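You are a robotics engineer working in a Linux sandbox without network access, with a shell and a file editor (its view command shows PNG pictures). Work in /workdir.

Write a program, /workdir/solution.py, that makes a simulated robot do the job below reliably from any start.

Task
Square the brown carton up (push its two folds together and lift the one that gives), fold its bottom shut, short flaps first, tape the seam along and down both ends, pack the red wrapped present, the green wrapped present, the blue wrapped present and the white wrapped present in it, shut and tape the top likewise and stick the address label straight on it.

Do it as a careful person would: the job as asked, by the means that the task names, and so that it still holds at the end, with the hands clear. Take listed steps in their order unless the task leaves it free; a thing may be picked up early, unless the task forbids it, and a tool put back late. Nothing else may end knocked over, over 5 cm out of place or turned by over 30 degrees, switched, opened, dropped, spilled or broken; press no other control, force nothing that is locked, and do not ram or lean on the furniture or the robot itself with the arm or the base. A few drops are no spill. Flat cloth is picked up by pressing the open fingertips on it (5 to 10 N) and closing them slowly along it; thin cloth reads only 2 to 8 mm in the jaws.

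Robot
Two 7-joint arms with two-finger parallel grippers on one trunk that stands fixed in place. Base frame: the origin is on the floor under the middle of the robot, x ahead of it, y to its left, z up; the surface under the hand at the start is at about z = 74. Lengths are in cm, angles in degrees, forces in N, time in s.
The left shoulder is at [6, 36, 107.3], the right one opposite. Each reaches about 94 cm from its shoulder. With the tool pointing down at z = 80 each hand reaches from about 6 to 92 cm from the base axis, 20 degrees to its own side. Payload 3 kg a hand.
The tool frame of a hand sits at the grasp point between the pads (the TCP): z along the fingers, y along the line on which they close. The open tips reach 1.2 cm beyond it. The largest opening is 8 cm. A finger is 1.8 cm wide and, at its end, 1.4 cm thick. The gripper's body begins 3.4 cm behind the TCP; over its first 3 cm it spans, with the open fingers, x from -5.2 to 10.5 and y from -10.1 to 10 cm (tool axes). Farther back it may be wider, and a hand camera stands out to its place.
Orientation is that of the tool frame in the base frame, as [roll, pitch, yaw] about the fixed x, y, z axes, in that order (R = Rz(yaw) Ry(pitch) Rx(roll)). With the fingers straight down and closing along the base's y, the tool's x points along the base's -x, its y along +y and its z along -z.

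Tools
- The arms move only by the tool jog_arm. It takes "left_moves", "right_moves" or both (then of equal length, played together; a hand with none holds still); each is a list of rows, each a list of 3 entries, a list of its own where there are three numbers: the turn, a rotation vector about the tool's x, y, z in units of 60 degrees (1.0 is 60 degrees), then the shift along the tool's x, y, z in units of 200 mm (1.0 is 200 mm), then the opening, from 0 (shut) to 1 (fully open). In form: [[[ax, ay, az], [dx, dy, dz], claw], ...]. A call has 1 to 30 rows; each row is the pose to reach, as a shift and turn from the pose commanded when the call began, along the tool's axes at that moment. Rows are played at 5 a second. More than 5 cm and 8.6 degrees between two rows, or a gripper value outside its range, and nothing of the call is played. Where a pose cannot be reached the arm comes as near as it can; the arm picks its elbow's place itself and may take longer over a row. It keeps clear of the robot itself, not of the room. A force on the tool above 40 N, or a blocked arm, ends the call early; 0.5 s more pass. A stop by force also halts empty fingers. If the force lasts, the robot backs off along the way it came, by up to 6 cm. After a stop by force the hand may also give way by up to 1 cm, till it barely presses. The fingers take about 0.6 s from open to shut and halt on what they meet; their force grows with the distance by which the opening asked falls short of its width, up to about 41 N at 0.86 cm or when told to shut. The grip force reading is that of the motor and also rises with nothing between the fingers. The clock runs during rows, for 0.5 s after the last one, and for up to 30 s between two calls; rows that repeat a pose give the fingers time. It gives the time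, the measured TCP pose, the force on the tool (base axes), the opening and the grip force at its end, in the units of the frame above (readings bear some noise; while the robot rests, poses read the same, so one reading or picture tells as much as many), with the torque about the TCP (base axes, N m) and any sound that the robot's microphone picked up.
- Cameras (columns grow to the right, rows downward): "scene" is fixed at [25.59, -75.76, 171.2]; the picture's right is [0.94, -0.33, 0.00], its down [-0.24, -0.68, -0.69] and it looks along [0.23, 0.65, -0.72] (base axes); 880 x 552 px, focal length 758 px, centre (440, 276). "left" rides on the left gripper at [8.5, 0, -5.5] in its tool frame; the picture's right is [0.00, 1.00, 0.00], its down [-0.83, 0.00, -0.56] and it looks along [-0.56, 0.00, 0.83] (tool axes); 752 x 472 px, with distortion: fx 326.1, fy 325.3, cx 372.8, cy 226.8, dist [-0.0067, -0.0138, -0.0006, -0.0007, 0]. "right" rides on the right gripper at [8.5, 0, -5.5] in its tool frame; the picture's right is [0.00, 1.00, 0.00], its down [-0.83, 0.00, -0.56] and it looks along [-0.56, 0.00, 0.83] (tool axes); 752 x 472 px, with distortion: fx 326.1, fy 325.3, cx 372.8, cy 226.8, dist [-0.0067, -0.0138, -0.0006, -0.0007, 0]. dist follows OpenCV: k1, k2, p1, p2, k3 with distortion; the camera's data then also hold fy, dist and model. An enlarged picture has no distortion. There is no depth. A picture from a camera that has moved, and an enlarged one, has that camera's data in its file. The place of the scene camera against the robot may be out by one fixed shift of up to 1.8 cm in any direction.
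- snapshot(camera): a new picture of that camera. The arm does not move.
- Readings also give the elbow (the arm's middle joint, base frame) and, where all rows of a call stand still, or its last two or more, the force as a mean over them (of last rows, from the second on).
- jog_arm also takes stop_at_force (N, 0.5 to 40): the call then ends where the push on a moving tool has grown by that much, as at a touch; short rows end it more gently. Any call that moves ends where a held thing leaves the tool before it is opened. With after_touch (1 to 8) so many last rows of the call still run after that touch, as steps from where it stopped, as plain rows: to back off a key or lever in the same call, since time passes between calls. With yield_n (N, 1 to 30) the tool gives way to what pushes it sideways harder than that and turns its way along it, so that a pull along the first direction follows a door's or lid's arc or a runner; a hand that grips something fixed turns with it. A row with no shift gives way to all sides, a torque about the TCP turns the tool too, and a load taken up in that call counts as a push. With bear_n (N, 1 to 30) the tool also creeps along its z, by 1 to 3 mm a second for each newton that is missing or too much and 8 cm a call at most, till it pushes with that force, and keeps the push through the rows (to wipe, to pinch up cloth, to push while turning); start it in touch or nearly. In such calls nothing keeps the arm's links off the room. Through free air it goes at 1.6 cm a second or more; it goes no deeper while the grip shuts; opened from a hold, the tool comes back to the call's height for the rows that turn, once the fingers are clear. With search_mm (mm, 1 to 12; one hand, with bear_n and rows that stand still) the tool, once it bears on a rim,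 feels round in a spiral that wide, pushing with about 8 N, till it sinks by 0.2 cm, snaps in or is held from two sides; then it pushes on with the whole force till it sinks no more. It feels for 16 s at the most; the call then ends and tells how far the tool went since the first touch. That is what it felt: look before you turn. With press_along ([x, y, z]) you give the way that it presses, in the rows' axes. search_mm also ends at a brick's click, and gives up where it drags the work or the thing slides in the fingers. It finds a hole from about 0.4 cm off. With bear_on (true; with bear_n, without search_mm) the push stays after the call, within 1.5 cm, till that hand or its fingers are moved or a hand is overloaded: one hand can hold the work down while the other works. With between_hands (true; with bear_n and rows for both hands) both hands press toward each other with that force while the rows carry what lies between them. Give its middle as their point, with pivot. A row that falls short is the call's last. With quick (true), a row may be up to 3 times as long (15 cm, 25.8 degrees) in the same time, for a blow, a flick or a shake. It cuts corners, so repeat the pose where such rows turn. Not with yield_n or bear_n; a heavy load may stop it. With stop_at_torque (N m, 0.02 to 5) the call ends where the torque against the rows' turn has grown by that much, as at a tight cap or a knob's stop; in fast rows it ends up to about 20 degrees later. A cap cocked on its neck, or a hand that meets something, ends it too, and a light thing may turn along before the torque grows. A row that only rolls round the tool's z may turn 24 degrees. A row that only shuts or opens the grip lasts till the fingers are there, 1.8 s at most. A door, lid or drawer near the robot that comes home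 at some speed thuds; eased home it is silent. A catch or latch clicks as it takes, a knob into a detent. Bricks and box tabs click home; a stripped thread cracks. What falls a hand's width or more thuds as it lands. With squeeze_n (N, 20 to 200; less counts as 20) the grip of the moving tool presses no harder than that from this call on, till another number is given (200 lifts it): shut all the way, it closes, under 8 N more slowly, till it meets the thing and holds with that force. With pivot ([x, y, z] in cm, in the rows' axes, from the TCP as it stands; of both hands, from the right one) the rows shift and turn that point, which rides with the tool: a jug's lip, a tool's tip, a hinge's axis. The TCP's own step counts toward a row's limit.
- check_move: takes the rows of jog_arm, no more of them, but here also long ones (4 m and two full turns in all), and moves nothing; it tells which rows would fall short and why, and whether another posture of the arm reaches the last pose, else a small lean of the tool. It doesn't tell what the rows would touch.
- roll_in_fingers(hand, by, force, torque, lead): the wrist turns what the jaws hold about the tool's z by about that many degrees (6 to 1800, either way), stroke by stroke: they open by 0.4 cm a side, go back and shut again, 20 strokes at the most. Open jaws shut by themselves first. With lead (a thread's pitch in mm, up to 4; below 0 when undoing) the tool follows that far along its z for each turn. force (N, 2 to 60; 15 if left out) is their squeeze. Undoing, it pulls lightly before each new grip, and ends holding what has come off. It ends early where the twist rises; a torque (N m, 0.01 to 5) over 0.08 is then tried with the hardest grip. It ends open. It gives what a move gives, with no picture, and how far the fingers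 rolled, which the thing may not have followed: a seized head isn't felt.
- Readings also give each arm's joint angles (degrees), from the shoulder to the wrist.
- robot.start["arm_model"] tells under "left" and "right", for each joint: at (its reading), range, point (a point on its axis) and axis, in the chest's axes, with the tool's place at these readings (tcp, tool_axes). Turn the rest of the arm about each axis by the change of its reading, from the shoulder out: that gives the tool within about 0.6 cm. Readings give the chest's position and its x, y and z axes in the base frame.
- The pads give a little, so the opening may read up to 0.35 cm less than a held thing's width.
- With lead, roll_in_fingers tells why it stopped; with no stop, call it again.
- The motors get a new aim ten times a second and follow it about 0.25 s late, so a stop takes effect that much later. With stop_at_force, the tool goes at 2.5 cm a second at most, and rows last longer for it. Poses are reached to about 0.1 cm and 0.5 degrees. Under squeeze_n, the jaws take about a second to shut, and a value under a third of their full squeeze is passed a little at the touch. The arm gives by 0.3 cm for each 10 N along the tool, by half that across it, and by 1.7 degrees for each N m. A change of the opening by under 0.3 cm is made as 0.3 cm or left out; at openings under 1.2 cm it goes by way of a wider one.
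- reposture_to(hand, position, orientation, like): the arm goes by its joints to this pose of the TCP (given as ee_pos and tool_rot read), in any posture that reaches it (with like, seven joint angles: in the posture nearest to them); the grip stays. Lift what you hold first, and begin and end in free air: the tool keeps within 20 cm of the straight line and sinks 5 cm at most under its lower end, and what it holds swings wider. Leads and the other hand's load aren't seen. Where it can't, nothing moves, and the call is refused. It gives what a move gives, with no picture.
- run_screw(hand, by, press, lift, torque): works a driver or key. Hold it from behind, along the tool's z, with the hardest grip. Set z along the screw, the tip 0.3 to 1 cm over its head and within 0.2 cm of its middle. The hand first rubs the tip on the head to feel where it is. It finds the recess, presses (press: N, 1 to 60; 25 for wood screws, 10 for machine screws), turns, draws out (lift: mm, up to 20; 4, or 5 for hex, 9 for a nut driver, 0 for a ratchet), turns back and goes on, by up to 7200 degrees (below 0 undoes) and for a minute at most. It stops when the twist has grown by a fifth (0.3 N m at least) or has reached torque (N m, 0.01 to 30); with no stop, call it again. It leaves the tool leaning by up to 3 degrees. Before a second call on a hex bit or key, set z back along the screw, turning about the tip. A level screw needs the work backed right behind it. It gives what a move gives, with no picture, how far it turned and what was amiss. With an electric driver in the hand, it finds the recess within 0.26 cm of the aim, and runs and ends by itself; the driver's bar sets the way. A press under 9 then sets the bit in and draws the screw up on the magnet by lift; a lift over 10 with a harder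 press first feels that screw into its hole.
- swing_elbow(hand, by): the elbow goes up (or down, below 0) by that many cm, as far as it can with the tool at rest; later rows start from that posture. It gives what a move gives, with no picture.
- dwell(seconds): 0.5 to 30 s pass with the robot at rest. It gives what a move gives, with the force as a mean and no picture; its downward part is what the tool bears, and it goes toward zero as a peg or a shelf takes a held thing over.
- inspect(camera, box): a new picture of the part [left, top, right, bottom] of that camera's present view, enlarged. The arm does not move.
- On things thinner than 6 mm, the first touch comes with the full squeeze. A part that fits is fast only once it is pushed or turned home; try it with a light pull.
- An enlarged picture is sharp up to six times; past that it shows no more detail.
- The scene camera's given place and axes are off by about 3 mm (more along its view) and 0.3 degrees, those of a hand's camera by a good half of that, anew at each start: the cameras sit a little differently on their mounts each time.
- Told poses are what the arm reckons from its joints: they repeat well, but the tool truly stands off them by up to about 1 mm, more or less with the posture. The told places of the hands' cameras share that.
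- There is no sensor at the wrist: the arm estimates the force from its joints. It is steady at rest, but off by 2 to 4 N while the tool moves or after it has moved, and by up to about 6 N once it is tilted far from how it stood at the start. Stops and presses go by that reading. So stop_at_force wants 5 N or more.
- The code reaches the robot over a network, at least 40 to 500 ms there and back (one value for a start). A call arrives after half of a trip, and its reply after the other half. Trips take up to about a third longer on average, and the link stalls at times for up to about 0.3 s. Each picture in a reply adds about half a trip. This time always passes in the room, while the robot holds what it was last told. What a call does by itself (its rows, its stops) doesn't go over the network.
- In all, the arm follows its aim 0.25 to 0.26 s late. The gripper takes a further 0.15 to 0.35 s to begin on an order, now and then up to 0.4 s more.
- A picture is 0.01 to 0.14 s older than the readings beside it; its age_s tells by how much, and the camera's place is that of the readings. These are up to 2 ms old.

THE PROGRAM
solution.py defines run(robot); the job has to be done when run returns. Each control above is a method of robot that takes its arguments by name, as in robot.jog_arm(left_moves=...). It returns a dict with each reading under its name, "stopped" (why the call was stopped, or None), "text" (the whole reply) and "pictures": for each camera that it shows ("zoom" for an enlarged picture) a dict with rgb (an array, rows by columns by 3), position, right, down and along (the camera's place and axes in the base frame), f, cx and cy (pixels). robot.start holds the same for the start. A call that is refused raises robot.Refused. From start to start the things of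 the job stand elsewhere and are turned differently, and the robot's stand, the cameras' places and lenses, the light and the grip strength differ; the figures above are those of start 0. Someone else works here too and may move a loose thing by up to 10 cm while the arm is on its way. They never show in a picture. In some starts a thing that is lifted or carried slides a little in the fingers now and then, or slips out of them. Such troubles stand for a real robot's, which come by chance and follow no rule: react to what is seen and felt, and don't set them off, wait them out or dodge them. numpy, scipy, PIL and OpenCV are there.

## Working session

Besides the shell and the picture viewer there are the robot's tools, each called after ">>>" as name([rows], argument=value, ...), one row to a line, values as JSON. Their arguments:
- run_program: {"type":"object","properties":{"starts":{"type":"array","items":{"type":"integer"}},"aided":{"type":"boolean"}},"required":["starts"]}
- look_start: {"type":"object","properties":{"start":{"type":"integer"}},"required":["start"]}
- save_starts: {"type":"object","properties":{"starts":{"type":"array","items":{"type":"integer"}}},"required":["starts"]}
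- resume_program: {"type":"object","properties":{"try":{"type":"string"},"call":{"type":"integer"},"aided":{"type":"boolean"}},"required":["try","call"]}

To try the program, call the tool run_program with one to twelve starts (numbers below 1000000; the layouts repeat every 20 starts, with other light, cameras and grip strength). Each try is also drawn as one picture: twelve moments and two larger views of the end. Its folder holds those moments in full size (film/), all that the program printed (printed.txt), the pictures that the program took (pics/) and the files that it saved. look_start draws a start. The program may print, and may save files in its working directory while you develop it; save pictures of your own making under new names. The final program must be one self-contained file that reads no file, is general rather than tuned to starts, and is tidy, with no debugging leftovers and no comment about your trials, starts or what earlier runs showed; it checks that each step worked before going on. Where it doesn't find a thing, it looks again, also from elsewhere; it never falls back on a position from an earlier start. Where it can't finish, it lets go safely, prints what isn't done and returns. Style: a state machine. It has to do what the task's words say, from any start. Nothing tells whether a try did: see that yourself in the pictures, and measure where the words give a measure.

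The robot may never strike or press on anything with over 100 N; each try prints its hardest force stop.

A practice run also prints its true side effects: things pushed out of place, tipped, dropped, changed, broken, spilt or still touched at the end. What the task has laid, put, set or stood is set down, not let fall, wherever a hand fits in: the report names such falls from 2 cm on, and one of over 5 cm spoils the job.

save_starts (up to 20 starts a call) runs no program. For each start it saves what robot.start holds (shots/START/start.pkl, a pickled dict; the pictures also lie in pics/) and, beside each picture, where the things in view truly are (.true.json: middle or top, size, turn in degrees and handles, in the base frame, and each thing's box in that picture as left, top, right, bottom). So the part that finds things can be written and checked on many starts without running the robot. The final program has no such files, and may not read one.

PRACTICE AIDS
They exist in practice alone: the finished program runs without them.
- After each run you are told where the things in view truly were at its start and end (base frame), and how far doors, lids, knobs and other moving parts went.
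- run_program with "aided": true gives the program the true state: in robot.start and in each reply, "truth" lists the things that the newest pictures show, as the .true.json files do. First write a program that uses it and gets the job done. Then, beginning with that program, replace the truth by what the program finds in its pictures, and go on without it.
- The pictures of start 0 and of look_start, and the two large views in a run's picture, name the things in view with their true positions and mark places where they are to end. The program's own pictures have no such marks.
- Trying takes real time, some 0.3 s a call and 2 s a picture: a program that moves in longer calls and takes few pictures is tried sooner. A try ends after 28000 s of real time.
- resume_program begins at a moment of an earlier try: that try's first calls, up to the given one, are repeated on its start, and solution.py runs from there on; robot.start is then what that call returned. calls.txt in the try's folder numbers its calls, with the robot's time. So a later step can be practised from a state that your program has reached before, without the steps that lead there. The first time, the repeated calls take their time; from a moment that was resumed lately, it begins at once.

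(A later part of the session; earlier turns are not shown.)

```bash
cd /workdir; cat src/p8*.py
```

```text
# ---------------------------------------------------------------- the job

STEPS = ('square the carton', 'fold the bottom', 'tape the bottom', *(f'pack the {name} present' for name in PRESENTS),
         'fold the top', 'tape the top', 'stick the label on')
SURVEYS = (((50, 16, 126, 3), (44, -26, 126, 18)), ((40, 24, 128, 10), (56, -34, 128, 2)),
           ((60, 8, 126, 0), (38, -16, 128, 8)))

# The hand's body fits the carton only along its middle, so the presents go there in two stacks. For each:
# the hand's lean, its offset along the present, its place across the carton and the present below.
STOWAGE = {'red': (15, 1.6, 0.3, None), 'green': (20, -1.0, 2.7, None), 'blue': (0, 1.4, -2.0, 'red'),
           'white': (10, -1.0, 2.7, 'green')}
FLOOR = 0.5


def sweep(*stations, step=5):
    """Values in steps from the first station through the others, without the first."""
    return [value for first, last in zip(stations, stations[1:])
            for value in np.linspace(first, last, int(np.ceil(np.abs(np.subtract(last, first)).max() / step)) + 1)[1:]]


def expect(condition, complaint):
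    if not condition:
        raise Trouble(complaint)


class Job:
    """Each state looks at what it needs, acts, checks the result and returns the next state."""

    def __init__(self, robot):
        self.arms, self.scene, self.done = Arms(robot), Scene(), set()
        self.flat = self.carton = self.place = self.gun_home = None
        self.setbacks, self.bends, self.gun_slide, self.heights = Counter(), 0, 0, {}

    @property
    def end(self):
        """The end of the carton that is up."""
        return 'bottom' if self.carton.frame.p[2] > ON_FLAPS - 1 else 'top'

    def unpacked(self):
        return [name for name in PRESENTS if f'pack the {name} present' not in self.done]

    def next_state(self):
        """What the standing carton needs next, as it was last seen."""
        long, short = self.carton.long.values(), self.carton.short.values()
        if f'tape the {self.end}' in self.done:
            return self.turn_over if self.end == 'bottom' else self.take_label
        if self.end == 'top' and self.unpacked():
            return self.pack if max(long) < -45 else self.open_long_flaps
        if min(long) > 26:
            return self.hold_flaps_shut
        if min(short) > 45:
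            return self.fold_long_flaps
        lowest, highest = (-14, -2) if self.end == 'top' or self.setbacks['fold_short_flaps'] else (-14, 6)
        return self.fold_short_flaps if lowest < min(long) and max(long) < highest else self.raise_long_flaps

    # ---- looking

    def clear_height(self):
        return (self.carton.frame.p[2] if self.carton else ON_FLAPS) + 12

    def clutter(self):
        return [frame @ solid for frame, solid in self.scene.small_things()]

    def overview(self, which=0):
        self.arms.travel(self.clear_height(), **{hand: aim_camera(vec(x, y, z), (x + ahead, y, TABLE), -X).jaws(8)
                                                 for hand, (x, y, z, ahead) in zip(HANDS, SURVEYS[which])})
        return [self.arms.look(hand) for hand in HANDS]

    def views_across(self, centre, z, yaw=65):
        self.arms.travel(self.clear_height(), **{hand: overlook(sign, centre, z, yaw) for hand, sign in SIGN.items()})
        self.arms.unwind()
        return [self.arms.look(hand, self.clutter()) for hand in HANDS]

    def measure(self, *guesses):
        """Look at the standing carton and keep whichever guess, once fitted, shows it best."""
        frame = guesses[0].frame
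        for yaw, rise in ((65, 28), (45, 34)):
            carton = best_carton(self.views_across(frame.p, min(frame.p[2] + rise, 121), yaw), guesses)
            if carton:
                self.carton = carton
                return carton
        raise Trouble('the carton is not seen as expected')

    def taken(self):
        """Where no present and no board can be."""
        scene = self.scene
        solids = [rectangle(0, scene.edge, -90, 90), rectangle(0, 120, scene.left_end, 90)]
        solids += gun_solids(scene.gun) + [scene.feeder @ FEEDER, scene.label @ LABEL]
        solids += [scene.leaflet @ rectangle(-0.5, 30, -25, 25)] if scene.leaflet else []
        return solids + (self.carton.solids()[:1] if self.carton else [self.flat @ FLAT])

    # ---- states

    def survey(self):
        scene, views = self.scene, []
        for which in range(len(SURVEYS)):
            views += self.overview(which)
            scene.edge, scene.right_end, scene.left_end = find_table(views)
            scene.leaflet, scene.gun = find_leaflet(views, scene.edge), find_gun(views)
            scene.label = scene.feeder = find_label(views)
            self.flat = find_flat_carton(views)
            if self.flat and scene.gun and scene.label:
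                scene.board = find_board(views, self.taken())
            if scene.board:
                scene.presents = {name: find_present(views[-2], name, scene.board, self.taken()) for name in PRESENTS}
                if all(scene.presents.values()) and scene.leaflet:
                    break
        expect(scene.board, 'the things of the job were not all found')
        return self.slide_carton

    def find_flat_again(self):
        for which in range(len(SURVEYS)):
            flat = find_flat_carton(self.overview(which))
            if flat:
                self.flat = flat
                return
        raise Trouble('the flat carton was not found')

    def follow_flat(self, hands):
        """True if the flat carton still lies about where it was seen."""
        flat = follow_flat_carton([self.arms.look(hand, self.clutter()) for hand in hands], self.flat)
        if flat and self.flat.gap(flat)[0] < 2 and self.flat.gap(flat)[1] < 5:
            self.flat = flat
            return True
        self.find_flat_again()
        return False

    def slide_carton(self):
        """Slide the flat carton to where both hands fit beside its folds, the one that gives on the left."""
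        arms, goal = self.arms, self.scene.place_for_squaring(self.flat)
        for _ in range(4):
            shift, turn = self.flat.gap(goal)
            if shift < 1.2 and turn < 4:
                break
            midway = self.flat.toward(goal, 0.5).yaw
            press = Pose([0, 0, 2.3], down(wrap(midway - 45, 180) + 45 - midway), 8)
            arms.travel(TABLE + 20, left=overlook(1, goal.p + 20 * Y, TABLE + 42), right=self.flat @ press.up(12))
            if not self.follow_flat(HANDS):
                continue
            arms.move(right=self.flat @ press.up(1), step=2.5)
            arms.move(right=self.flat @ press.up(-0.6), step=0.3)
            arms.move(right=[frame @ press.up(-0.6) for frame in self.scene.way_to_slide(self.flat, goal)],
                      step=1, turn=3)
            self.find_flat_again()
        expect(self.flat.gap(goal)[0] < 3 and self.flat.gap(goal)[1] < 10, 'the flat carton did not slide')
        return self.square

    def square(self):
        """Push the folds together, lift the one that gives, and open the tube past square so that it stays open."""
        arms = self.arms
        arms.travel(TABLE + 20, **{hand: self.flat @ beside_fold(sign, 1, 16) for hand, sign in SIGN.items()})
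        if not self.follow_flat(HANDS):
            return self.slide_carton if self.setback(self.slide_carton, 'the flat carton has moved') else None
        flat, preload = self.flat, 0.72 + 0.2 * self.setbacks['square']
        arms.move_both(flat, beside_fold, [(1, 4)], step=2.5)
        expect(not arms.move_both(flat, beside_fold, [(1, 1.4)], step=0.5, stop_at_force=10),
               'a hand met something beside the carton')
        arms.move_both(flat, beside_fold, [-preload], step=0.25)
        arms.move(left=[flat @ fold_lifted(angle, preload) for angle in sweep(0, 35, step=1.5)])
        arms.move_both(flat, folds_opened, sweep((37.5, 0, 0), (60, 25, 10), (90, 40, 20), (115, 60, 32), step=3.5))
        try:
            arms.move_both(flat, folds_opened, sweep((115, 60, 32), (136, 78, 42), step=2), stop_at_force=15)
        finally:
            back = sweep((122, 66, 35), (110, 57, 30), (85, 40, 22), (66, 30, 20), step=3.5)
            arms.move_both(flat, folds_opened, back)
        arms.move(left=arms.aim[LEFT].moved(flat.R @ vec(-8, 0, 4)),
                  right=arms.aim[RIGHT].moved(flat.R @ vec(3, 0, 10)), step=0.8)
        return self.stand_up

    def stand_up(self):
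        """Pinch the upper bottom flap and set the tube on its top flaps, its long walls across the robot."""
        arms = self.arms
        tube = find_lying_carton(self.views_across(self.flat.p, TABLE + 40), self.flat)
        if tube is None:
            self.find_flat_again()
            return self.slide_carton if self.setback(self.square, 'the carton did not open') else None
        x, y, yaw, corner = tube
        crease = level(x, y, yaw) @ level(2 * HALF_WIDTH * cos(corner), -5.05, 90, SKIN + 2 * HALF_WIDTH * sin(corner))
        self.place = self.scene.place_for_taping(ON_FLAPS, self.flat.p)
        arms.travel(TABLE + 28, left=crease @ at_lying_flap(12, 12, 40), right=overlook(-1, self.place.p - 22 * Y, 112))
        arms.move(left=crease @ [at_lying_flap(11.5, 0.5), at_lying_flap(5.3, 0)], step=2)
        arms.move(left=[crease @ at_lying_flap(5.3, rise, 62, opening)
                        for rise, opening in ((0.3, 3), (0.8, 1.5)) + ((1.5, 0),) * 4])
        expect(arms.pose[LEFT].opening > 0.15, 'the flap was missed')
        standing = Carton(level(*self.place.p[:2], 90, ON_FLAPS), 85 - corner)
        pinch = standing.frame @ Pose([-HALF_WIDTH * cos(corner), -HALF_WIDTH * sin(corner), 5.65], down(180), 0)
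        with arms.carrying():
            arms.move(left=[crease @ at_lying_flap(5.3, 9, 62, 0), crease @ at_lying_flap(1, 16, 40, 0), pinch.up(8)],
                      step=2, turn=5)
            arms.move(left=pinch.up(2.5), step=1.5)
        arms.move(left=pinch.up(-1.2), step=0.4, stop_at_force=6)
        arms.grip(LEFT, 4)
        self.measure(standing)
        self.done.add('square the carton')
        return self.next_state()

    def turn_carton(self, goal):
        """Pinch the right long flap and carry the open carton to the goal frame."""
        arms = self.arms
        for _ in range(3):
            carton = self.carton
            shift, turn = carton.frame.gap(goal)
            if shift < 2 and turn < 6:
                return
            pinch = pinch_right_flap(carton.long[-1])
            arms.travel(self.clear_height() + 2, left=overlook(1, goal.p + 14 * Y, self.clear_height() + 10),
                        right=carton.frame @ pinch.up(4))
            missed = arms.move(right=carton.frame @ pinch, step=0.5, stop_at_force=10) or arms.grip(RIGHT, 0) < 0.15
            if not missed:
                pinch = pinch.jaws(0)
                arms.move(right=[carton.frame.toward(goal, share) @ pinch.up(0.6) for share in np.linspace(0, 1, 17)]
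                          + [goal @ pinch], step=1.5)
                carton = carton.placed(goal)
            arms.grip(RIGHT, 4)
            self.measure(carton)
        raise Trouble('the carton did not turn')

    def fold_short_flaps(self):
        """Both at once and past level, so that they stay well bent."""
        arms = self.arms
        if self.end == 'top':
            self.place = self.scene.place_for_taping(ON_BOTTOM, self.carton.frame.p)
        self.turn_carton(level(*self.place.p[:2], 90, self.place.p[2]))
        frame = self.carton.frame
        arms.travel(self.clear_height(), **{hand: frame @ at_short(sign, -4, 12) for hand, sign in SIGN.items()})
        arms.move_both(frame, at_short, [(-3.5, 4)], step=2)
        arms.move_both(frame, push_short, [0, *sweep(0, 128)], step=0.6, stop_at_force=20)
        reached = (frame.inv() @ arms.aim[LEFT]).p
        angle = np.clip(bearing([reached[2], 11 - reached[0]]), 0, 90)
        arms.move_both(frame, push_short, [angle, 0.7 * angle, 0.45 * angle], step=1)
        arms.move_both(frame, at_short, [(0, 12)])
        self.measure(Carton(frame, 2, self.carton.long.values(), (60, 60)))
        expect(min(self.carton.short.values()) > 45, 'the short flaps did not fold')
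        return self.next_state()

    def fold_long_flaps(self):
        """Upright short flaps would wedge the long ones, so they are held down until the right one covers them."""
        arms = self.arms
        self.turn_carton(self.place)
        frame, (left, right), x = self.carton.frame, self.carton.long.values(), self.carton.between_short_flaps(4.4)

        def edge(side, first, last):
            return [frame @ on_long_edge(side, angle) for angle in sweep(first, last, step=4)]
        arms.travel(self.clear_height(), left=frame @ press_short_flaps(x, 11, 0),
                    right=frame @ on_long_edge(-1, right, 4, 33))
        if right < 35:
            arms.move(left=frame @ press_short_flaps(x, 6, 0), step=2.5)
            arms.move(left=frame @ [press_short_flaps(x, 0, 0), press_short_flaps(x, -1, 8)], step=0.8)
        arms.move(right=frame @ on_long_edge(-1, right, 0.6), step=1.5)
        arms.move(right=frame @ on_long_edge(-1, right), step=0.3)
        if right < 35:
            arms.move(right=edge(-1, right, 40))
            arms.move(left=frame @ press_short_flaps(x, 11, 8), step=2)
        arms.move(left=frame @ [on_long_edge(1, left, 4), on_long_edge(1, left, 0.6)], step=1.5)
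        arms.move(right=edge(-1, max(right, 40), 90))
        arms.move(left=frame @ on_long_edge(1, left), step=0.3)
        arms.move(left=edge(1, left, 90))
        arms.call('dwell', seconds=10 if self.end == 'top' else 2)
        arms.move_both(frame, on_long_edge, [(angle, 0.3, 55) for angle in (80, 70, 60, 50, 40)] + [(35, 3, 45)],
                       step=1)
        self.measure(Carton(frame, 2, (47, 47), (85, 85)))
        expect(min(self.carton.long.values()) > 26, 'the long flaps did not fold')
        return self.next_state()

    def hold_flaps_shut(self):
        arms, frame = self.arms, self.carton.frame
        first = np.clip(min(self.carton.long.values()) - 12, 15, 35)
        arms.travel(self.clear_height(), left=frame @ on_long_flaps(first, 5),
                    right=frame @ Pose([2, -20, 20], down(90), 8))
        arms.move(left=frame @ on_long_flaps(first, 1.5), step=2)
        arms.move(left=frame @ [*map(on_long_flaps, sweep(first, 90)), on_long_flaps(90, -0.4)])
        shut = best_carton([arms.look(RIGHT, self.clutter())], [Carton(frame, 2, (90, 90), (90, 90))])
        expect(shut and min(shut.long.values()) > 75, 'the long flaps are not shut')
        self.carton = shut
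        self.done.add(f'fold the {self.end}')
        return self.take_gun

    def grip_gun(self, grip):
        arms, grip = self.arms, grip.jaws(6)
        arms.move(right=grip.up(5.5), step=2.5)
        expect(not arms.move(right=grip.up(0.5), step=0.5, stop_at_force=10), 'the hand met the tape gun too early')
        arms.move(right=grip, step=0.3)
< truncated lines 285-361 >
...WALL - 12)
        arms.move(right=[Pose([*arms.aim[RIGHT].p[:2], start.p[2]], start.R, 0), start])
        arms.move(right=gun(0, -3.5, 0, GUN_BESIDE_WALL - 12), step=2.5)
        arms.move(right=gun(0, -3.5, 0, GUN_BESIDE_WALL), step=0.8)
        arms.move(right=[gun(0, -3.5, 0, GUN_BESIDE_WALL - 1.5), gun(2, 4, 0, GUN_BESIDE_WALL - 1.5), gun(14.5, 4, 0),
                         gun(14, -6, 0), gun(13.2, -6, 0)], step=2)
        weight = arms.force[RIGHT][2]
        self.roll_on_wall(1, 0, -6, -0.8)
        self.gun_slide = 0.4
        arms.move(right=[gun(12.6, 0.4, 0), gun(11.8, 1.8, 0), gun(10, 1.8, 0)], step=0.6)
        self.roll_on_lid(((10, 0), (10, 0), (8, 0), (4, 0)), weight)
        expect(arms.pose[RIGHT].opening < 2.5, 'the roller is caught')
        arms.move(left=[frame @ on_long_flaps(90, 1.5), frame @ on_long_flaps(90, 3).moved(6 * Y)], step=1)
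        arms.move(left=[frame @ on_long_flaps(90, 7).moved(14 * Y), frame @ hold_beside_tape(10).moved(8 * Y)])
        self.roll_on_lid(((1, 5), (-2, 10), (-6, 20), (-9, 28)), weight)
        arms.move(left=frame @ [hold_beside_tape(6), hold_beside_tape(1)], step=2.5)
        arms.move(left=frame @ hold_beside_tape(-0.7), step=0.3)
        arms.move(right=[gun(-10.6, 0.8, 32), gun(-11.5, 1.8, 40), gun(-13.2, 1.2, 55), gun(-13.2, -1.8, 66)], step=0.7)
        self.roll_on_wall(-1, 66, -2, -5.8)
        for tilt in range(46, 20, -4):
            arms.move(right=gun(-12.2, -5.8, tilt), turn=3)
            if 'snap' in arms.sounds or np.linalg.norm(arms.force[RIGHT] - weight * Z) > 8:
                break
        arms.move(right=[gun(-15, -5, tilt), gun(-15, 8, tilt)], step=1.5)
        arms.move(right=gun(-12, 8, 30, -18), left=frame @ hold_beside_tape(10), step=2.5)
        return self.check_taped

    def put_gun_back(self):
        grip = self.gun_home @ GUN_GRIP.jaws(0).moved(-self.gun_slide * X)
        self.arms.travel(self.clear_height() + 12, right=grip.at_height(self.clear_height() + 12))
        self.lay_gun_down(grip)
        self.scene.gun = self.gun_home

    def check_taped(self):
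        self.put_gun_back()
        frame = self.carton.frame
        self.measure(Carton(frame, 2, (90, 90), (90, 90)))
        expect(min(self.carton.long.values()) > 75, 'the tape does not hold the flaps')
        self.done.add(f'tape the {self.end}')
        return self.next_state()

    def turn_over(self):
        """Squeeze the long walls between both hands' fingertips and roll the carton end over end."""
        arms, axis = self.arms, self.carton.frame.at_height(0)

        def squeeze(*stations, **options):
            return arms.move_both(axis, squeeze_wall, stations, **options)
        arms.travel(self.clear_height(), **{hand: axis @ squeeze_wall(sign, FLIP_GRIP_Z + 14, 0, 4)
                                            for hand, sign in SIGN.items()})
        squeeze((FLIP_GRIP_Z + 5, 0, 1.5), step=2.5)
        expect(not squeeze((FLIP_GRIP_Z, 0, 1.5), step=0.5, stop_at_force=10), 'a hand met something beside the carton')
        squeeze((FLIP_GRIP_Z, 0, -0.8), step=0.4)
        with arms.carrying():
            squeeze((FLIP_Z, 0, -0.8), step=1.5)
            squeeze(*((FLIP_Z, turn, -0.8) for turn in sweep(0, 180, step=6)))
            squeeze((FLIP_END_Z + 1.5, 180, -0.8), step=1.2)
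        squeeze((FLIP_END_Z - 0.1, 180, -0.8), step=0.3)
        squeeze((FLIP_END_Z, 180, 1.5), step=0.5)
        squeeze((FLIP_END_Z + 6, 180, 2), (FLIP_END_Z + 22, 180, 6), (FLIP_END_Z + 22, 90, 6))
        self.measure(Carton(axis.at_height(ON_BOTTOM), -2), self.carton)
        expect(self.end == 'top', 'the carton was not turned over')
        return self.next_state()

    def open_long_flaps(self):
        """Bend the long flaps far out, so that they stay clear of the hand's camera."""
        arms, frame = self.arms, self.carton.frame
        arms.travel(self.clear_height(), **{hand: frame @ at_long(sign, 2, 11, 15) for hand, sign in SIGN.items()})
        arms.move_both(frame, at_long, [(2, 5.5, 15)], step=2)
        arms.move_both(frame, push_long_out, [0, *sweep(0, -125, step=6)])
        arms.move_both(frame, push_long_out, [-100, -75, -50], step=1.5)
        self.measure(Carton(frame, self.carton.shear, (-64, -64)))
        expect(max(self.carton.long.values()) < -45, 'the long flaps did not stay open')
        return self.next_state()

    def clearest(self, name, options):
        """Of these lists of left hand poses, the one with the most room that keeps the wrist within its range."""
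        others = copy(self.scene)
        others.presents = {key: present for key, present in self.scene.presents.items() if key != name}

        def cost(poses):
            points, wrist = cloud([solid for pose in poses for solid in hand_at(pose)]), wrap(facing(poses[0]) + 55)
            return others.crowding(points, self.carton, 0.8) + (wrist / 130) ** 8 + abs(wrist) / 1000
        return min(options, key=lambda poses: cost(poses) + (poses[0].opening > 7) / 10)

    def grasp_for(self, name):
        (frame, size), (lean, offset, _, _) = self.scene.presents[name], STOWAGE[name]
        grasps = []
        for turn in range(0, 360, 90):
            length, width = abs(rot(Z, turn) @ size)[:2]
            along = np.clip(offset, 1.2 - length / 2, length / 2 - 1.2)
            grasp = Pose([-along, 0, size[2] - 0.6], leaning(0, lean), min(width + 1.6, 8))
            grasps.append([frame @ level(0, 0, turn, 0) @ grasp])
        return self.clearest(name, grasps)[0]

    def see_presents(self, views, wanted):
        """Bring the presents' places up to date; how far the wanted one was from where it was believed."""
        presents, before = self.scene.presents, self.scene.presents[wanted]
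        presents[wanted] = None
        for name in self.unpacked():
            found = (find_present(view, name, self.scene.board, self.taken()) for view in views)
            presents[name] = next(filter(None, found), presents[name])
        return before.frame.gap(presents[wanted].frame)[0] if before and presents[wanted] else np.inf

    def reach_for(self, name):
        """Come down over the present until it is seen right between the fingers."""
        arms, scene, rise = self.arms, self.scene, 13
        searches = iter(range(-1, len(SURVEYS)))
        for _ in range(10):
            if scene.presents[name]:
                arms.travel(TABLE + (16 if rise < 13 else 25), left=self.grasp_for(name).up(13).jaws(8))
                arms.move(left=self.grasp_for(name).up(rise).jaws(8), step=2.5)
                error = self.see_presents([arms.look(LEFT)], name)
                if rise < 13 and error < 1:
                    return
                rise = 4 if error < 3 else 13
            elif (which := next(searches, 0)) < 0:
                arms.travel(TABLE + 25, left=overlook(1, scene.board.p, TABLE + 25))
                self.see_presents([arms.look(LEFT)], name)
            else:
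                self.see_presents(self.overview(which), name)
        raise Trouble(f'the {name} present was not found')

    def topple(self, name):
        """A present that has come to stand on its end is too tall for the carton."""
        frame, size = self.scene.presents[name]
        turns = (0, 180) if size[0] < size[1] else (90, 270)
        pushes = [[frame @ level(0, 0, turn, 0) @ Pose([x, 0, size[2] + 0.2], down(yaw), 0)
                   for x in (-min(size) / 2 - 1.6, 2)] for turn in turns for yaw in (0, 180)]
        start, end = self.clearest(name, pushes)
        self.arms.travel(TABLE + 20, left=start.up(2))
        self.arms.move(left=[start, end, end.up(3)], step=0.6, stop_at_force=10)

    def pack(self):
        arms, floor, name = self.arms, self.carton.frame.at_height(TABLE), self.unpacked()[0]
        arms.travel(self.clear_height(), right=overlook(-1, floor.p - 20 * Y, TABLE + 36))
        self.reach_for(name)
        (frame, size), grasp = self.scene.presents[name], self.grasp_for(name)
        if size[2] > 5.2:
            self.topple(name)
            raise Trouble(f'the {name} present stood on its end')
        width, (lean, _, across, below) = abs(grasp.R[:, 1] @ frame.R) @ size, STOWAGE[name]
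        arms.move(left=grasp.up(3), step=2.5)
        expect(not arms.move(left=grasp, step=0.5, stop_at_force=10), f'the hand met the {name} present too early')
        expect(abs(arms.grip(LEFT, 0, squeeze_n=20) - width) < 0.5, f'the {name} present was missed')
        stowed = floor @ Pose([0, across, FLOOR + self.heights.get(below, 0.2) + size[2] - 0.2], leaning(-90, lean), 0)
        with arms.carrying():
            arms.move(left=grasp.jaws(0).up(3), step=1.5)
            arms.move(left=[grasp.jaws(0).at_height(TABLE + 25), stowed.at_height(TABLE + 25)])
            arms.move(left=stowed.at_height(TABLE + 16), step=2.5)
            arms.move(left=stowed, step=0.5, stop_at_force=12)
            expect(arms.aim[LEFT].p[2] < stowed.p[2] + 1.5, f'the {name} present does not go in')
        expect(abs(arms.pose[LEFT].opening - width) < 0.5, f'the {name} present slipped out')
        arms.grip(LEFT, min(width + 1.2, 8))
        if name == 'red':
            over, top = arms.aim[LEFT].up(2.2), FLOOR + size[2]
            arms.move(left=[over] + [floor @ Pose([0, y, top + z], leaning(-90, lean), 2) for y, z, lean in (
                (3.8, 2.2, 24), (3.8, 0.3, 24), (0.8, 0.3, 16), (1.5, 1.1, 17))], step=0.7)
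        arms.move(left=arms.aim[LEFT].at_height(TABLE + 25), step=2.5)
        self.scene.presents[name], self.heights[name] = None, size[2]
        self.done.add(f'pack the {name} present')
        self.measure(self.carton)
        return self.next_state()

    def raise_long_flaps(self):
        """Bring the long flaps back to just outside upright, where the short ones pass between them."""
        arms, frame, angles = self.arms, self.carton.frame, self.carton.long
        self.bends += 1
        expect(self.bends % 5, 'the long flaps do not stay upright')
        inward = [hand for hand, sign in SIGN.items() if angles[sign] > -14]
        if len(inward) < 2:
            first = min(angles.values()) - 10
            outside = against_flap(first - 5, 8.5, 30, 0.9, 1)
            arms.travel(self.clear_height(), **{hand: frame @ at_long(sign, outside[0] - 1, 14, 15)
                                                for hand, sign in SIGN.items()})
            arms.move_both(frame, at_long, [(*outside, 30)], step=2.5)
            arms.move_both(frame, push_long_in, [first, *sweep(first, 14 + 4 * self.bends, step=7)])
            arms.move_both(frame, at_long, [(-7, 7, 35)], step=1.5)
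        else:
            arms.travel(self.clear_height(), **{hand: frame @ at_long(sign, 2.8, 12, 15) for hand, sign in SIGN.items()})
            arms.move_both(frame, at_long, [(2.8, 6, 12)], step=2)
            arms.move_both(frame, push_long_out, [-12], step=0.5)
            arms.move_both(frame, at_long, [(2.8, 6, 12)])
        self.measure(Carton(frame, self.carton.shear, (-5, -5), self.carton.short.values()))
        return self.next_state()

    def take_label(self):
        arms, scene = self.arms, self.scene
        arms.travel(self.clear_height(), right=overlook(-1, self.carton.frame.p - 20 * Y, TABLE + 36))
        for rise in (17, 17, 30, 17):
            arms.travel(self.clear_height(), left=scene.label @ Pose([-4, 0, rise], down(-60), 8))
            label = find_label([arms.look(LEFT)])
            settled = label is not None and rise < 20 and label.gap(scene.label)[0] < 2
            scene.label = scene.feeder = label or scene.label
            if settled:
                break
        expect(settled, 'the label was not found')
        arms.move(left=label @ at_label(0, 10, 50, 4.5))
        arms.move(left=label @ [at_label(0.5, 3, 50, 4.5), at_label(0.7, 0.4, 50, 4.5), at_label(1.2, 0.4, 50, 4.5)],
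                  step=1)
        arms.grip(LEFT, 0, squeeze_n=200)
        arms.move(left=label @ [at_label(1.5, 2.5, 45, 0), at_label(2.5, 6, 40, 0), at_label(3, 12, 40, 0)], step=0.6)
        return self.stick_label

    def stick_label(self):
        """Stand the hanging label on its far end on the left flap, tip it down flat, let go and press it on."""
        arms, frame = self.arms, self.carton.frame
        arms.move(left=frame @ lay_label(57).up(8), step=2.5)
        arms.move(left=frame @ lay_label(57).up(1), step=1.5)
        arms.move(left=[frame @ lay_label(angle) for angle in (57, *sweep(57, 0))], step=0.6)
        arms.grip(LEFT, 1.2)
        arms.move(left=frame @ lay_label(0, 1.2, 3), step=0.3)
        arms.move(left=frame @ lay_label(0, 1.2, 8), step=1)
        laid = frame @ level(-0.5, 3.6, 0, LID)
        arms.travel(self.clear_height(), left=laid @ Pose([0, -3, 14], down(-90), 8))
        label = find_label_on_lid(arms.look(LEFT), laid)
        expect(label, 'the label is not on the carton')
        for x in (4, 0, -4):
            press = label @ tool([x, 0, 0], down(0), 3)
            arms.move(left=press.up(2), step=2.5)
            arms.move(left=press.up(-0.8), step=0.3, stop_at_force=10)
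            arms.move(left=press.up(2), step=1)
        expect(abs(wrap(label.yaw - frame.yaw, 180)) < 10, 'the label is crooked')
        self.done.add('stick the label on')
        return None

    # ---- setbacks

    def setback(self, state, reason):
        """Note it; True while the state is worth another try."""
        print(f'{state.__name__}: {reason}')
        self.setbacks[state.__name__] += 1
        return self.setbacks[state.__name__] < (9 if state == self.pack else 4)

    def let_go(self):
        """Put the gun back if it is held and take the hands clear."""
        for hand in HANDS:
            try:
                if hand == RIGHT and self.gun_home and not self.scene.gun and 1.8 < self.arms.pose[hand].opening < 4:
                    self.put_gun_back()
                self.arms.withdraw(hand, self.clear_height())
            except Trouble as trouble:
                print(f'letting go: {trouble}')

    def look_again(self):
        if not self.scene.board:
            return self.survey
        if not self.carton:
            return self.stand_up
        if not self.scene.gun:
            return self.fetch_gun
        guesses = [self.carton]
        if self.end == 'bottom' and 'tape the bottom' in self.done:
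            guesses.append(Carton(self.carton.frame.at_height(ON_BOTTOM)))
        self.measure(*guesses)
        return self.next_state()

    def run(self, state):
        while state:
            try:
                state = state()
            except Trouble as trouble:
                state = self.look_again if self.setback(state, trouble) else None
                self.let_go()
        self.let_go()
        left_over = [step for step in STEPS if step not in self.done]
        print('Not done: ' + ', '.join(left_over) if left_over else 'All done.')


def run(robot):
    job = Job(robot)
    job.run(job.survey)
```

```bash
cd /workdir; sed -n 278,366p src/p8*.py; cat dev/probe.py
```

```text
        return self.take_gun

    def grip_gun(self, grip):
        arms, grip = self.arms, grip.jaws(6)
        arms.move(right=grip.up(5.5), step=2.5)
        expect(not arms.move(right=grip.up(0.5), step=0.5, stop_at_force=10), 'the hand met the tape gun too early')
        arms.move(right=grip, step=0.3)
        expect(1.8 < arms.grip(RIGHT, 0, squeeze_n=200) < 2.6, 'the tape gun was missed')

    def lay_gun_down(self, grip):
        """Slowly from well above, since the gun's nose may hang down."""
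        self.arms.move(right=grip.up(12), step=2.5)
        self.arms.move(right=grip.up(1.5), step=1)
        self.arms.move(right=grip.up(-0.5), step=0.3, stop_at_force=9)
        self.arms.grip(RIGHT, 6)

    def take_gun(self):
        arms, scene = self.arms, self.scene
        for rise, back in ((16, 0), (16, 0), (34, 6), (16, 0), (34, -6), (16, 0)):
            arms.travel(self.clear_height() + 2, right=scene.gun @ Pose([-5 - back, -1.8, rise], down(0), 8))
            gun = find_gun([arms.look(RIGHT)])
            settled = gun is not None and rise < 20 and gun.gap(scene.gun)[0] < 2
            scene.gun = gun or scene.gun
            if settled:
                break
        expect(settled, 'the tape gun was not found')
        grip = scene.gun @ GUN_GRIP
        self.grip_gun(grip)
        self.gun_home, scene.gun, self.gun_slide = self.gun_home or scene.gun, None, 0
        arms.move(right=grip.jaws(0).up(11), step=1.2)
        arms.move(right=grip.jaws(0).at_height(self.clear_height() + 12))
        return self.tape

    def fetch_gun(self):
        """Find the gun that has slipped out, and carry it back if it lies far from its place."""
        arms, scene, home, above = self.arms, self.scene, self.gun_home, self.clear_height() + 12
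        gun = next(filter(None, (find_gun(self.overview(which)) for which in range(len(SURVEYS)))), None)
        expect(gun, 'the tape gun was not found')
        if gun.gap(home)[0] < 8 and gun.gap(home)[1] < 20:
            scene.gun = gun
            return self.look_again
        grips = [Pose([x, -1.77, 0], leaning(yaw, lean), 6) for x in (-4.1, -6) for yaw in (0, 180) for lean in (0, 15)]
        grip = min(grips, key=lambda grip: scene.crowding(cloud(hand_at(gun @ grip)), self.carton)
                   + (wrap(facing(gun @ grip) - 40) / 140) ** 8 + (abs(facing(grip)) > 90) - grip.p[0] / 10)
        first = 40 + wrap(facing(gun @ grip) - 40)
        turn = np.clip(first + wrap(home.yaw - gun.yaw), -90, 170) - first
        arms.travel(above, left=overlook(1, self.carton.frame.p + 20 * Y, above),
                    right=level(*gun.p[:2], (40 - first) / 2, above) @ Pose([0, 0, 0], (gun @ grip).R, 6))
        arms.travel(above, right=gun @ grip.up(6))
        self.grip_gun(gun @ grip)
        arms.move(right=gun @ grip.jaws(0).up(11), step=1.2)
        way = [level(*gun.toward(home, share).p[:2], gun.yaw + share * turn, above) for share in (0, 0.5, 1)]
        arms.move(right=[frame @ grip.jaws(0) for frame in way])
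        self.lay_gun_down(way[-1].at_height(GUN_Z) @ grip.jaws(0))
        return self.fetch_gun

    def gun_at(self, x, rise, tilt, y=0, twist=0):
        """The right hand's pose for a station of the gun, twisted against the handle by so many degrees."""
        grip = Pose(GUN_GRIP.p - self.gun_slide * X, rot(Z, twist) @ GUN_GRIP.R, 0)
        return self.carton.frame @ gun_on_lid(x, rise, tilt, y) @ grip

    def roll_on_wall(self, end, tilt, first, last):
        """The jaws give under the gun's leverage, so with the roller on the wall a twist of the hand sets its push."""
        arms, x = self.arms, end * (HALF_LENGTH + SKIN + 0.9)
        twist = np.interp(arms.squeeze[RIGHT], (20, 34), (11, 3)) + 2 * (end < 0)
        arms.sounds.clear()
        for extra in (0, 4):
            arms.move(right=[self.gun_at(x, first, tilt), self.gun_at(x, first, tilt, twist=-end * (twist + extra)),
                             self.gun_at(x, last, tilt, twist=-end * (twist + extra + 2))], step=0.45, turn=2)
            arms.move(right=self.gun_at(x, last, tilt), turn=3)
            if arms.sounds.count('rip') >= 2:
                break
        expect('rip' in arms.sounds, 'the tape did not stick to the wall')

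    def roll_on_lid(self, stations, weight):
        """Keep the roller's push at about 9 N, which also tells how far the handle has slid in the jaws."""
        for x, tilt in stations:
            self.arms.move(right=self.gun_at(x, 0.8, tilt), step=0.7)
            self.gun_slide = np.clip(self.gun_slide + (self.arms.force[RIGHT][2] - weight - 9) / 30, -0.6, 1.8)

    def tape(self):
        """Up the far wall, along the seam and down the near wall; tilting the gun back then cuts the tape."""
        arms, frame, gun = self.arms, self.carton.frame, self.gun_at
        start = gun(0, 8, 0, GUN_BESIDE_WALL - 12)
        arms.move(right=[Pose([*arms.aim[RIGHT].p[:2], start.p[2]], start.R, 0), start])
        arms.move(right=gun(0, -3.5, 0, GUN_BESIDE_WALL - 12), step=2.5)
        arms.move(right=gun(0, -3.5, 0, GUN_BESIDE_WALL), step=0.8)
        arms.move(right=[gun(0, -3.5, 0, GUN_BESIDE_WALL - 1.5), gun(2, 4, 0, GUN_BESIDE_WALL - 1.5), gun(14.5, 4, 0),
                         gun(14, -6, 0), gun(13.2, -6, 0)], step=2)
"""Instrumentation around dev/main.py: log.txt (calls), brief.txt (states, estimates vs truth), look_N.pkl, state_N.pkl."""
import sys, glob, pickle, shutil, time, traceback, os, numpy as np
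import main as M
from gap import armgap
from main import *
class S: state=''; n=0; t=0; truth={}; now={}; elbow=0; looks=[]; minm=(99,'')
LOG=open('log.txt','a'); BR=open('brief.txt','a')
def log(*a): print(*a,file=LOG,flush=True)
def brief(*a): print(*a,file=BR,flush=True); log('==',*a)
r1=lambda v,d=1: str(np.round(np.asarray(v,float),d).tolist()).replace(' ','')
ri=lambda v: str(np.round(np.asarray(v,float)).astype(int).tolist()).replace(' ','')
RANGE=np.array([[-164,164],[-99,99],[-164,164],[6,174],[-164,164],[-33,179],[-209,119]])
def key(t): return t['name']+(str(t['size'][0]) if t['name']=='wrapped present' else '')
call0=Arms.call
def call(self,name,**k):
    S.n+=1; f=sys._getframe(1); where=[]
    while f:
        if isinstance(f.f_locals.get('self'),Job) and f.f_code.co_name not in('run','f'): where.append('%s:%d'%(f.f_code.co_name,f.f_lineno))
        f=f.f_back
    try: r=call0(self,name,**k)
    except Trouble as e: brief(f'#{S.n} REFUSED',where[:2],str(e)[:200]); raise
    S.t=r.get('t',S.t)
    if r.get('truth'): S.now={key(t):t for t in r['truth']}; S.truth.update(S.now)
    if name in('snapshot','inspect'): log(f'#{S.n} {name} {k.get("camera")}',' '.join(where[:2])); return r
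    hands=[h for h in HANDS if h+'_moves' in k or k.get('hand')==h]
    extra=[str(r['stopped'])[:130]] if r.get('stopped') else []
    extra+=[k_+':'+str(v)[:120] for k_,v in r.items() if 'out of reach' in k_ or k_=='heard' and v]
    o=[f'#{S.n} t{S.t:.0f}',name[:3] if name!='jog_arm' else '',' '.join(where[:2])]
    for h in hands:
        if S.state=='tape' and h==RIGHT: o.append('roller'+r1(S.job.carton.frame.inv()@self.pose[h]@GUN_GRIP.inv()@GUN_ROLLER-LID*Z,2)+'FK'+ri(self.force[h]@S.job.carton.frame.R)+('B' if 'bear_n' in k else '')+'M'+r1(np.array(r['right_moment'])@S.job.carton.frame.R,2))
        o.append(f'| {h[0]}{r1(self.pose[h].p)} F{ri(self.force[h])} o{self.pose[h].opening} g{r[h+"_grasp_force"]:.0f} q{ri(self.joints[h])}')
        m=np.minimum(self.joints[h]-RANGE[:,0],RANGE[:,1]-self.joints[h])
        if m.min()<S.minm[0]: S.minm=(round(m.min()),f'{h[0]}J{m.argmin()+1}#{S.n}')
    g=armgap(self.joints[LEFT],self.joints[RIGHT])
    if g[0]<2.5: extra.append('armgap %.1f %s'%g)
    S.elbow=max(S.elbow,r['left_elbow'][1]); log(*o,*extra)
    odd=[e for e in extra if 'as much as was asked' not in e and not set(e[6:].replace(',',' ').split())<={'rip','snap'}]
    big=[h[0]+ri(self.force[h]) for h in HANDS if np.linalg.norm(self.force[h])>19]
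    if odd or big: brief(f'#{S.n}',where[:2],*odd,*big)
    return r
Arms.call=call
from gap import gap as handgap
rows0=Arms.rows
def rows(self,paths,step,turn):
    R=rows0(self,paths,step,turn); worst=(3,'')
    for row in R[::2]+R[-1:]:
        p={**self.aim,**row}
        if p[LEFT].gap(p[RIGHT])[0]<32: worst=min(worst,handgap(p[LEFT],p[RIGHT],worst[0]))
    if worst[0]<2.2 and 'fold_short' not in S.state: brief(f'#{S.n+1} gap',*worst)
    return R
Arms.rows=rows
look0=Arms.look
def look(self,hand,hidden=()):
    v=look0(self,hand,hidden); v.n=S.n
    pickle.dump(dict(hand=hand,pose=self.pose,hidden=list(hidden),colour=self.table_colour[hand],truth=S.now,position=v.position),open(f'look_{S.n}.pkl','wb'))
    return v
Arms.look=look
def true_carton(T,like):
    try:
        f=vec(*T['brown carton']['centre']); yaw=T['brown carton']['yaw']; th=T['brown carton left wall']['now']
        b=vec(*T['brown carton back wall']['centre']); c=(f+b)/2
    except KeyError: return None
    return c,wrap(yaw-like,180)+like,th
def flaps(T,z):
    e='bottom' if z>88 else 'top'
    return ri([T.get(f'brown carton {w} {e} flap',{}).get('now',999) for w in('front','back','left','right')])
fit0=M.fit_carton
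def fitc(views,guess):
    a,c,m=fit0(views,guess); c.match=m; S.last=c if not getattr(S,'last',None) or a>S.area else S.last; S.area=max(a,getattr(S,'area',-1e9)); return a,c,m
M.fit_carton=fitc
best0=M.best_carton
def best(views,guesses):
    S.last=None; S.area=-1e9; got=best0(views,guesses); c=S.last; m=c.match; p=c.params(); T=S.truth; tc=true_carton(T,p[2])
    o=[f' #{S.n} carton',r1(p[:3]),'z%.0f'%c.frame.p[2],'sh%.0f'%p[3],'L'+ri(p[4:6]),'S'+ri(p[6:]),'m%.2f'%m]
    if tc: o+=['| err',r1(c.frame.R.T@(c.frame.p-tc[0]-4.7*Z)),'%.1f'%(p[2]-tc[1]),'th%.0f'%tc[2],flaps(T,c.frame.p[2])]
    brief(*o); pickle.dump(dict(looks=[v.n for v in views],guesses=guesses,got=c,truth=dict(T)),open(f'fit_{S.n}.pkl','wb')); return got
M.best_carton=best
def spy(name,truth):
    f0=getattr(M,name)
    def f(*a,**k):
        r=r0=f0(*a,**k)
        if isinstance(r,Present):
            if not np.allclose(r.size,PRESENTS[a[1]]): brief('  tumbled',a[1],r.size)
            r=r.frame
        try: e=truth(r,*a)
        except Exception as x: e=''
        if e is not None: brief(f' #{S.n}',name,a[1] if name=='find_present' else '','NONE' if r is None else (r1([*r.p[:2],r.yaw]) if isinstance(r,Pose) else r1(r)),e)
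        return r0
    setattr(M,name,f)
def off(r,k,turn=0,per=360,d=(0,0,0),quiet=True):
    t=S.truth[k]; c=level(*t['centre'][:2],t['yaw'])@vec(*d)
    if r is None: return 'true'+r1(t['centre'])+str(t['yaw'])+' tilt'+str(t.get('tilt'))
    e=[r.p[0]-c[0],r.p[1]-c[1],wrap(r.yaw-t['yaw']-turn,per)]
    return None if quiet and max(map(abs,e[:2]))<0.5 and abs(e[2])<2.5 else 'err'+r1(e)+' z%.1f'%t['centre'][2]
spy('find_flat_carton',lambda r,*a: off(r,'brown carton',d=(7.5,0,0),quiet=False))
spy('find_lying_carton',lambda r,*a: r1(S.truth['brown carton']['centre'])+str(S.truth['brown carton']['yaw'])+' th%.0f'%S.truth['brown carton left wall']['now'])
spy('find_gun',lambda r,*a: off(r,'red tape gun'))
spy('find_label',lambda r,*a: off(r,'address label',90))
spy('find_label_on_lid',lambda r,*a: off(r,'address label',90,180,quiet=False)+' tilt%d'%S.truth['address label']['tilt'])
spy('find_present',lambda r,v,n,*a: off(r,'wrapped present%.1f'%PRESENTS[n][0],0,90 if n=='green' else 180))
def stowed(job):
    K=job.carton.frame.at_height(TABLE); o=[]
    for n,s in PRESENTS.items():
        t=S.truth.get('wrapped present%.1f'%s[0])
        if t and f'pack the {n} present' in job.done: o.append(n[0]+r1(K.inv()@vec(*t['centre']))+'t%d'%t['tilt'])
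    return ' '.join(o)
STATES='survey slide_carton square stand_up fold_short_flaps fold_long_flaps hold_flaps_shut take_gun fetch_gun tape check_taped turn_over open_long_flaps pack raise_long_flaps take_label stick_label look_again'.split()
SOURCE=None
class Stop(BaseException): pass
def run(robot,stop=None,states=STATES,first=None):
    shutil.copy(M.__file__,'main_used.py'); job=S.job=Job(robot); state='survey'; t0=time.time()
    S.t=robot.start['t']
    if S.t>0.5:
        for f in sorted(glob.glob('/workdir/runs/*/state_*_*.pkl'),key=os.path.getmtime,reverse=True):
            if abs(float(f[:-4].split('_')[-1])-S.t)<1.5 and (not SOURCE or SOURCE in f):
                d=pickle.load(open(f,'rb'))
                if all(d['arms']['pose'][h].gap(job.arms.pose[h])[0]<0.3 for h in HANDS): break
        else: raise SystemExit('no saved state')
        job.__dict__.update(d['job']); job.arms.__dict__.update(d['arms']); S.n=d['n']; S.truth=d['truth']; state=first or d['state']
    def wrap_state(name):
        f0=getattr(Job,name)
        def f(self):
            pickle.dump(dict(job={k:v for k,v in self.__dict__.items() if k!='arms'},arms={k:v for k,v in self.arms.__dict__.items() if k!='robot'},n=S.n,truth=S.truth,state=name),open('state_%d_%.1f.pkl'%(S.n,S.t),'wb'))
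            brief(f'>{name} #{S.n} t{S.t:.0f}',stowed(self) if name in('raise_long_flaps','take_label') else '')
            S.state=name
            if stop and stop(name,self): raise Stop
            try: return f0(self)
            except Trouble as e: brief(f'TROUBLE #{S.n}',name,str(e)[:150]); raise
        f.__name__=name; setattr(Job,name,f)
    for name in states: wrap_state(name)
    try: job.run(getattr(job,state))
    except Stop: pass
    except Exception: brief(traceback.format_exc()[-900:]); raise
    finally: brief(f'END #{S.n} t{S.t:.0f} real{time.time()-t0:.0f} elbow{S.elbow:.0f}/{job.scene.left_end or 0:.0f} margin{S.minm} done{len(job.done)}')
```

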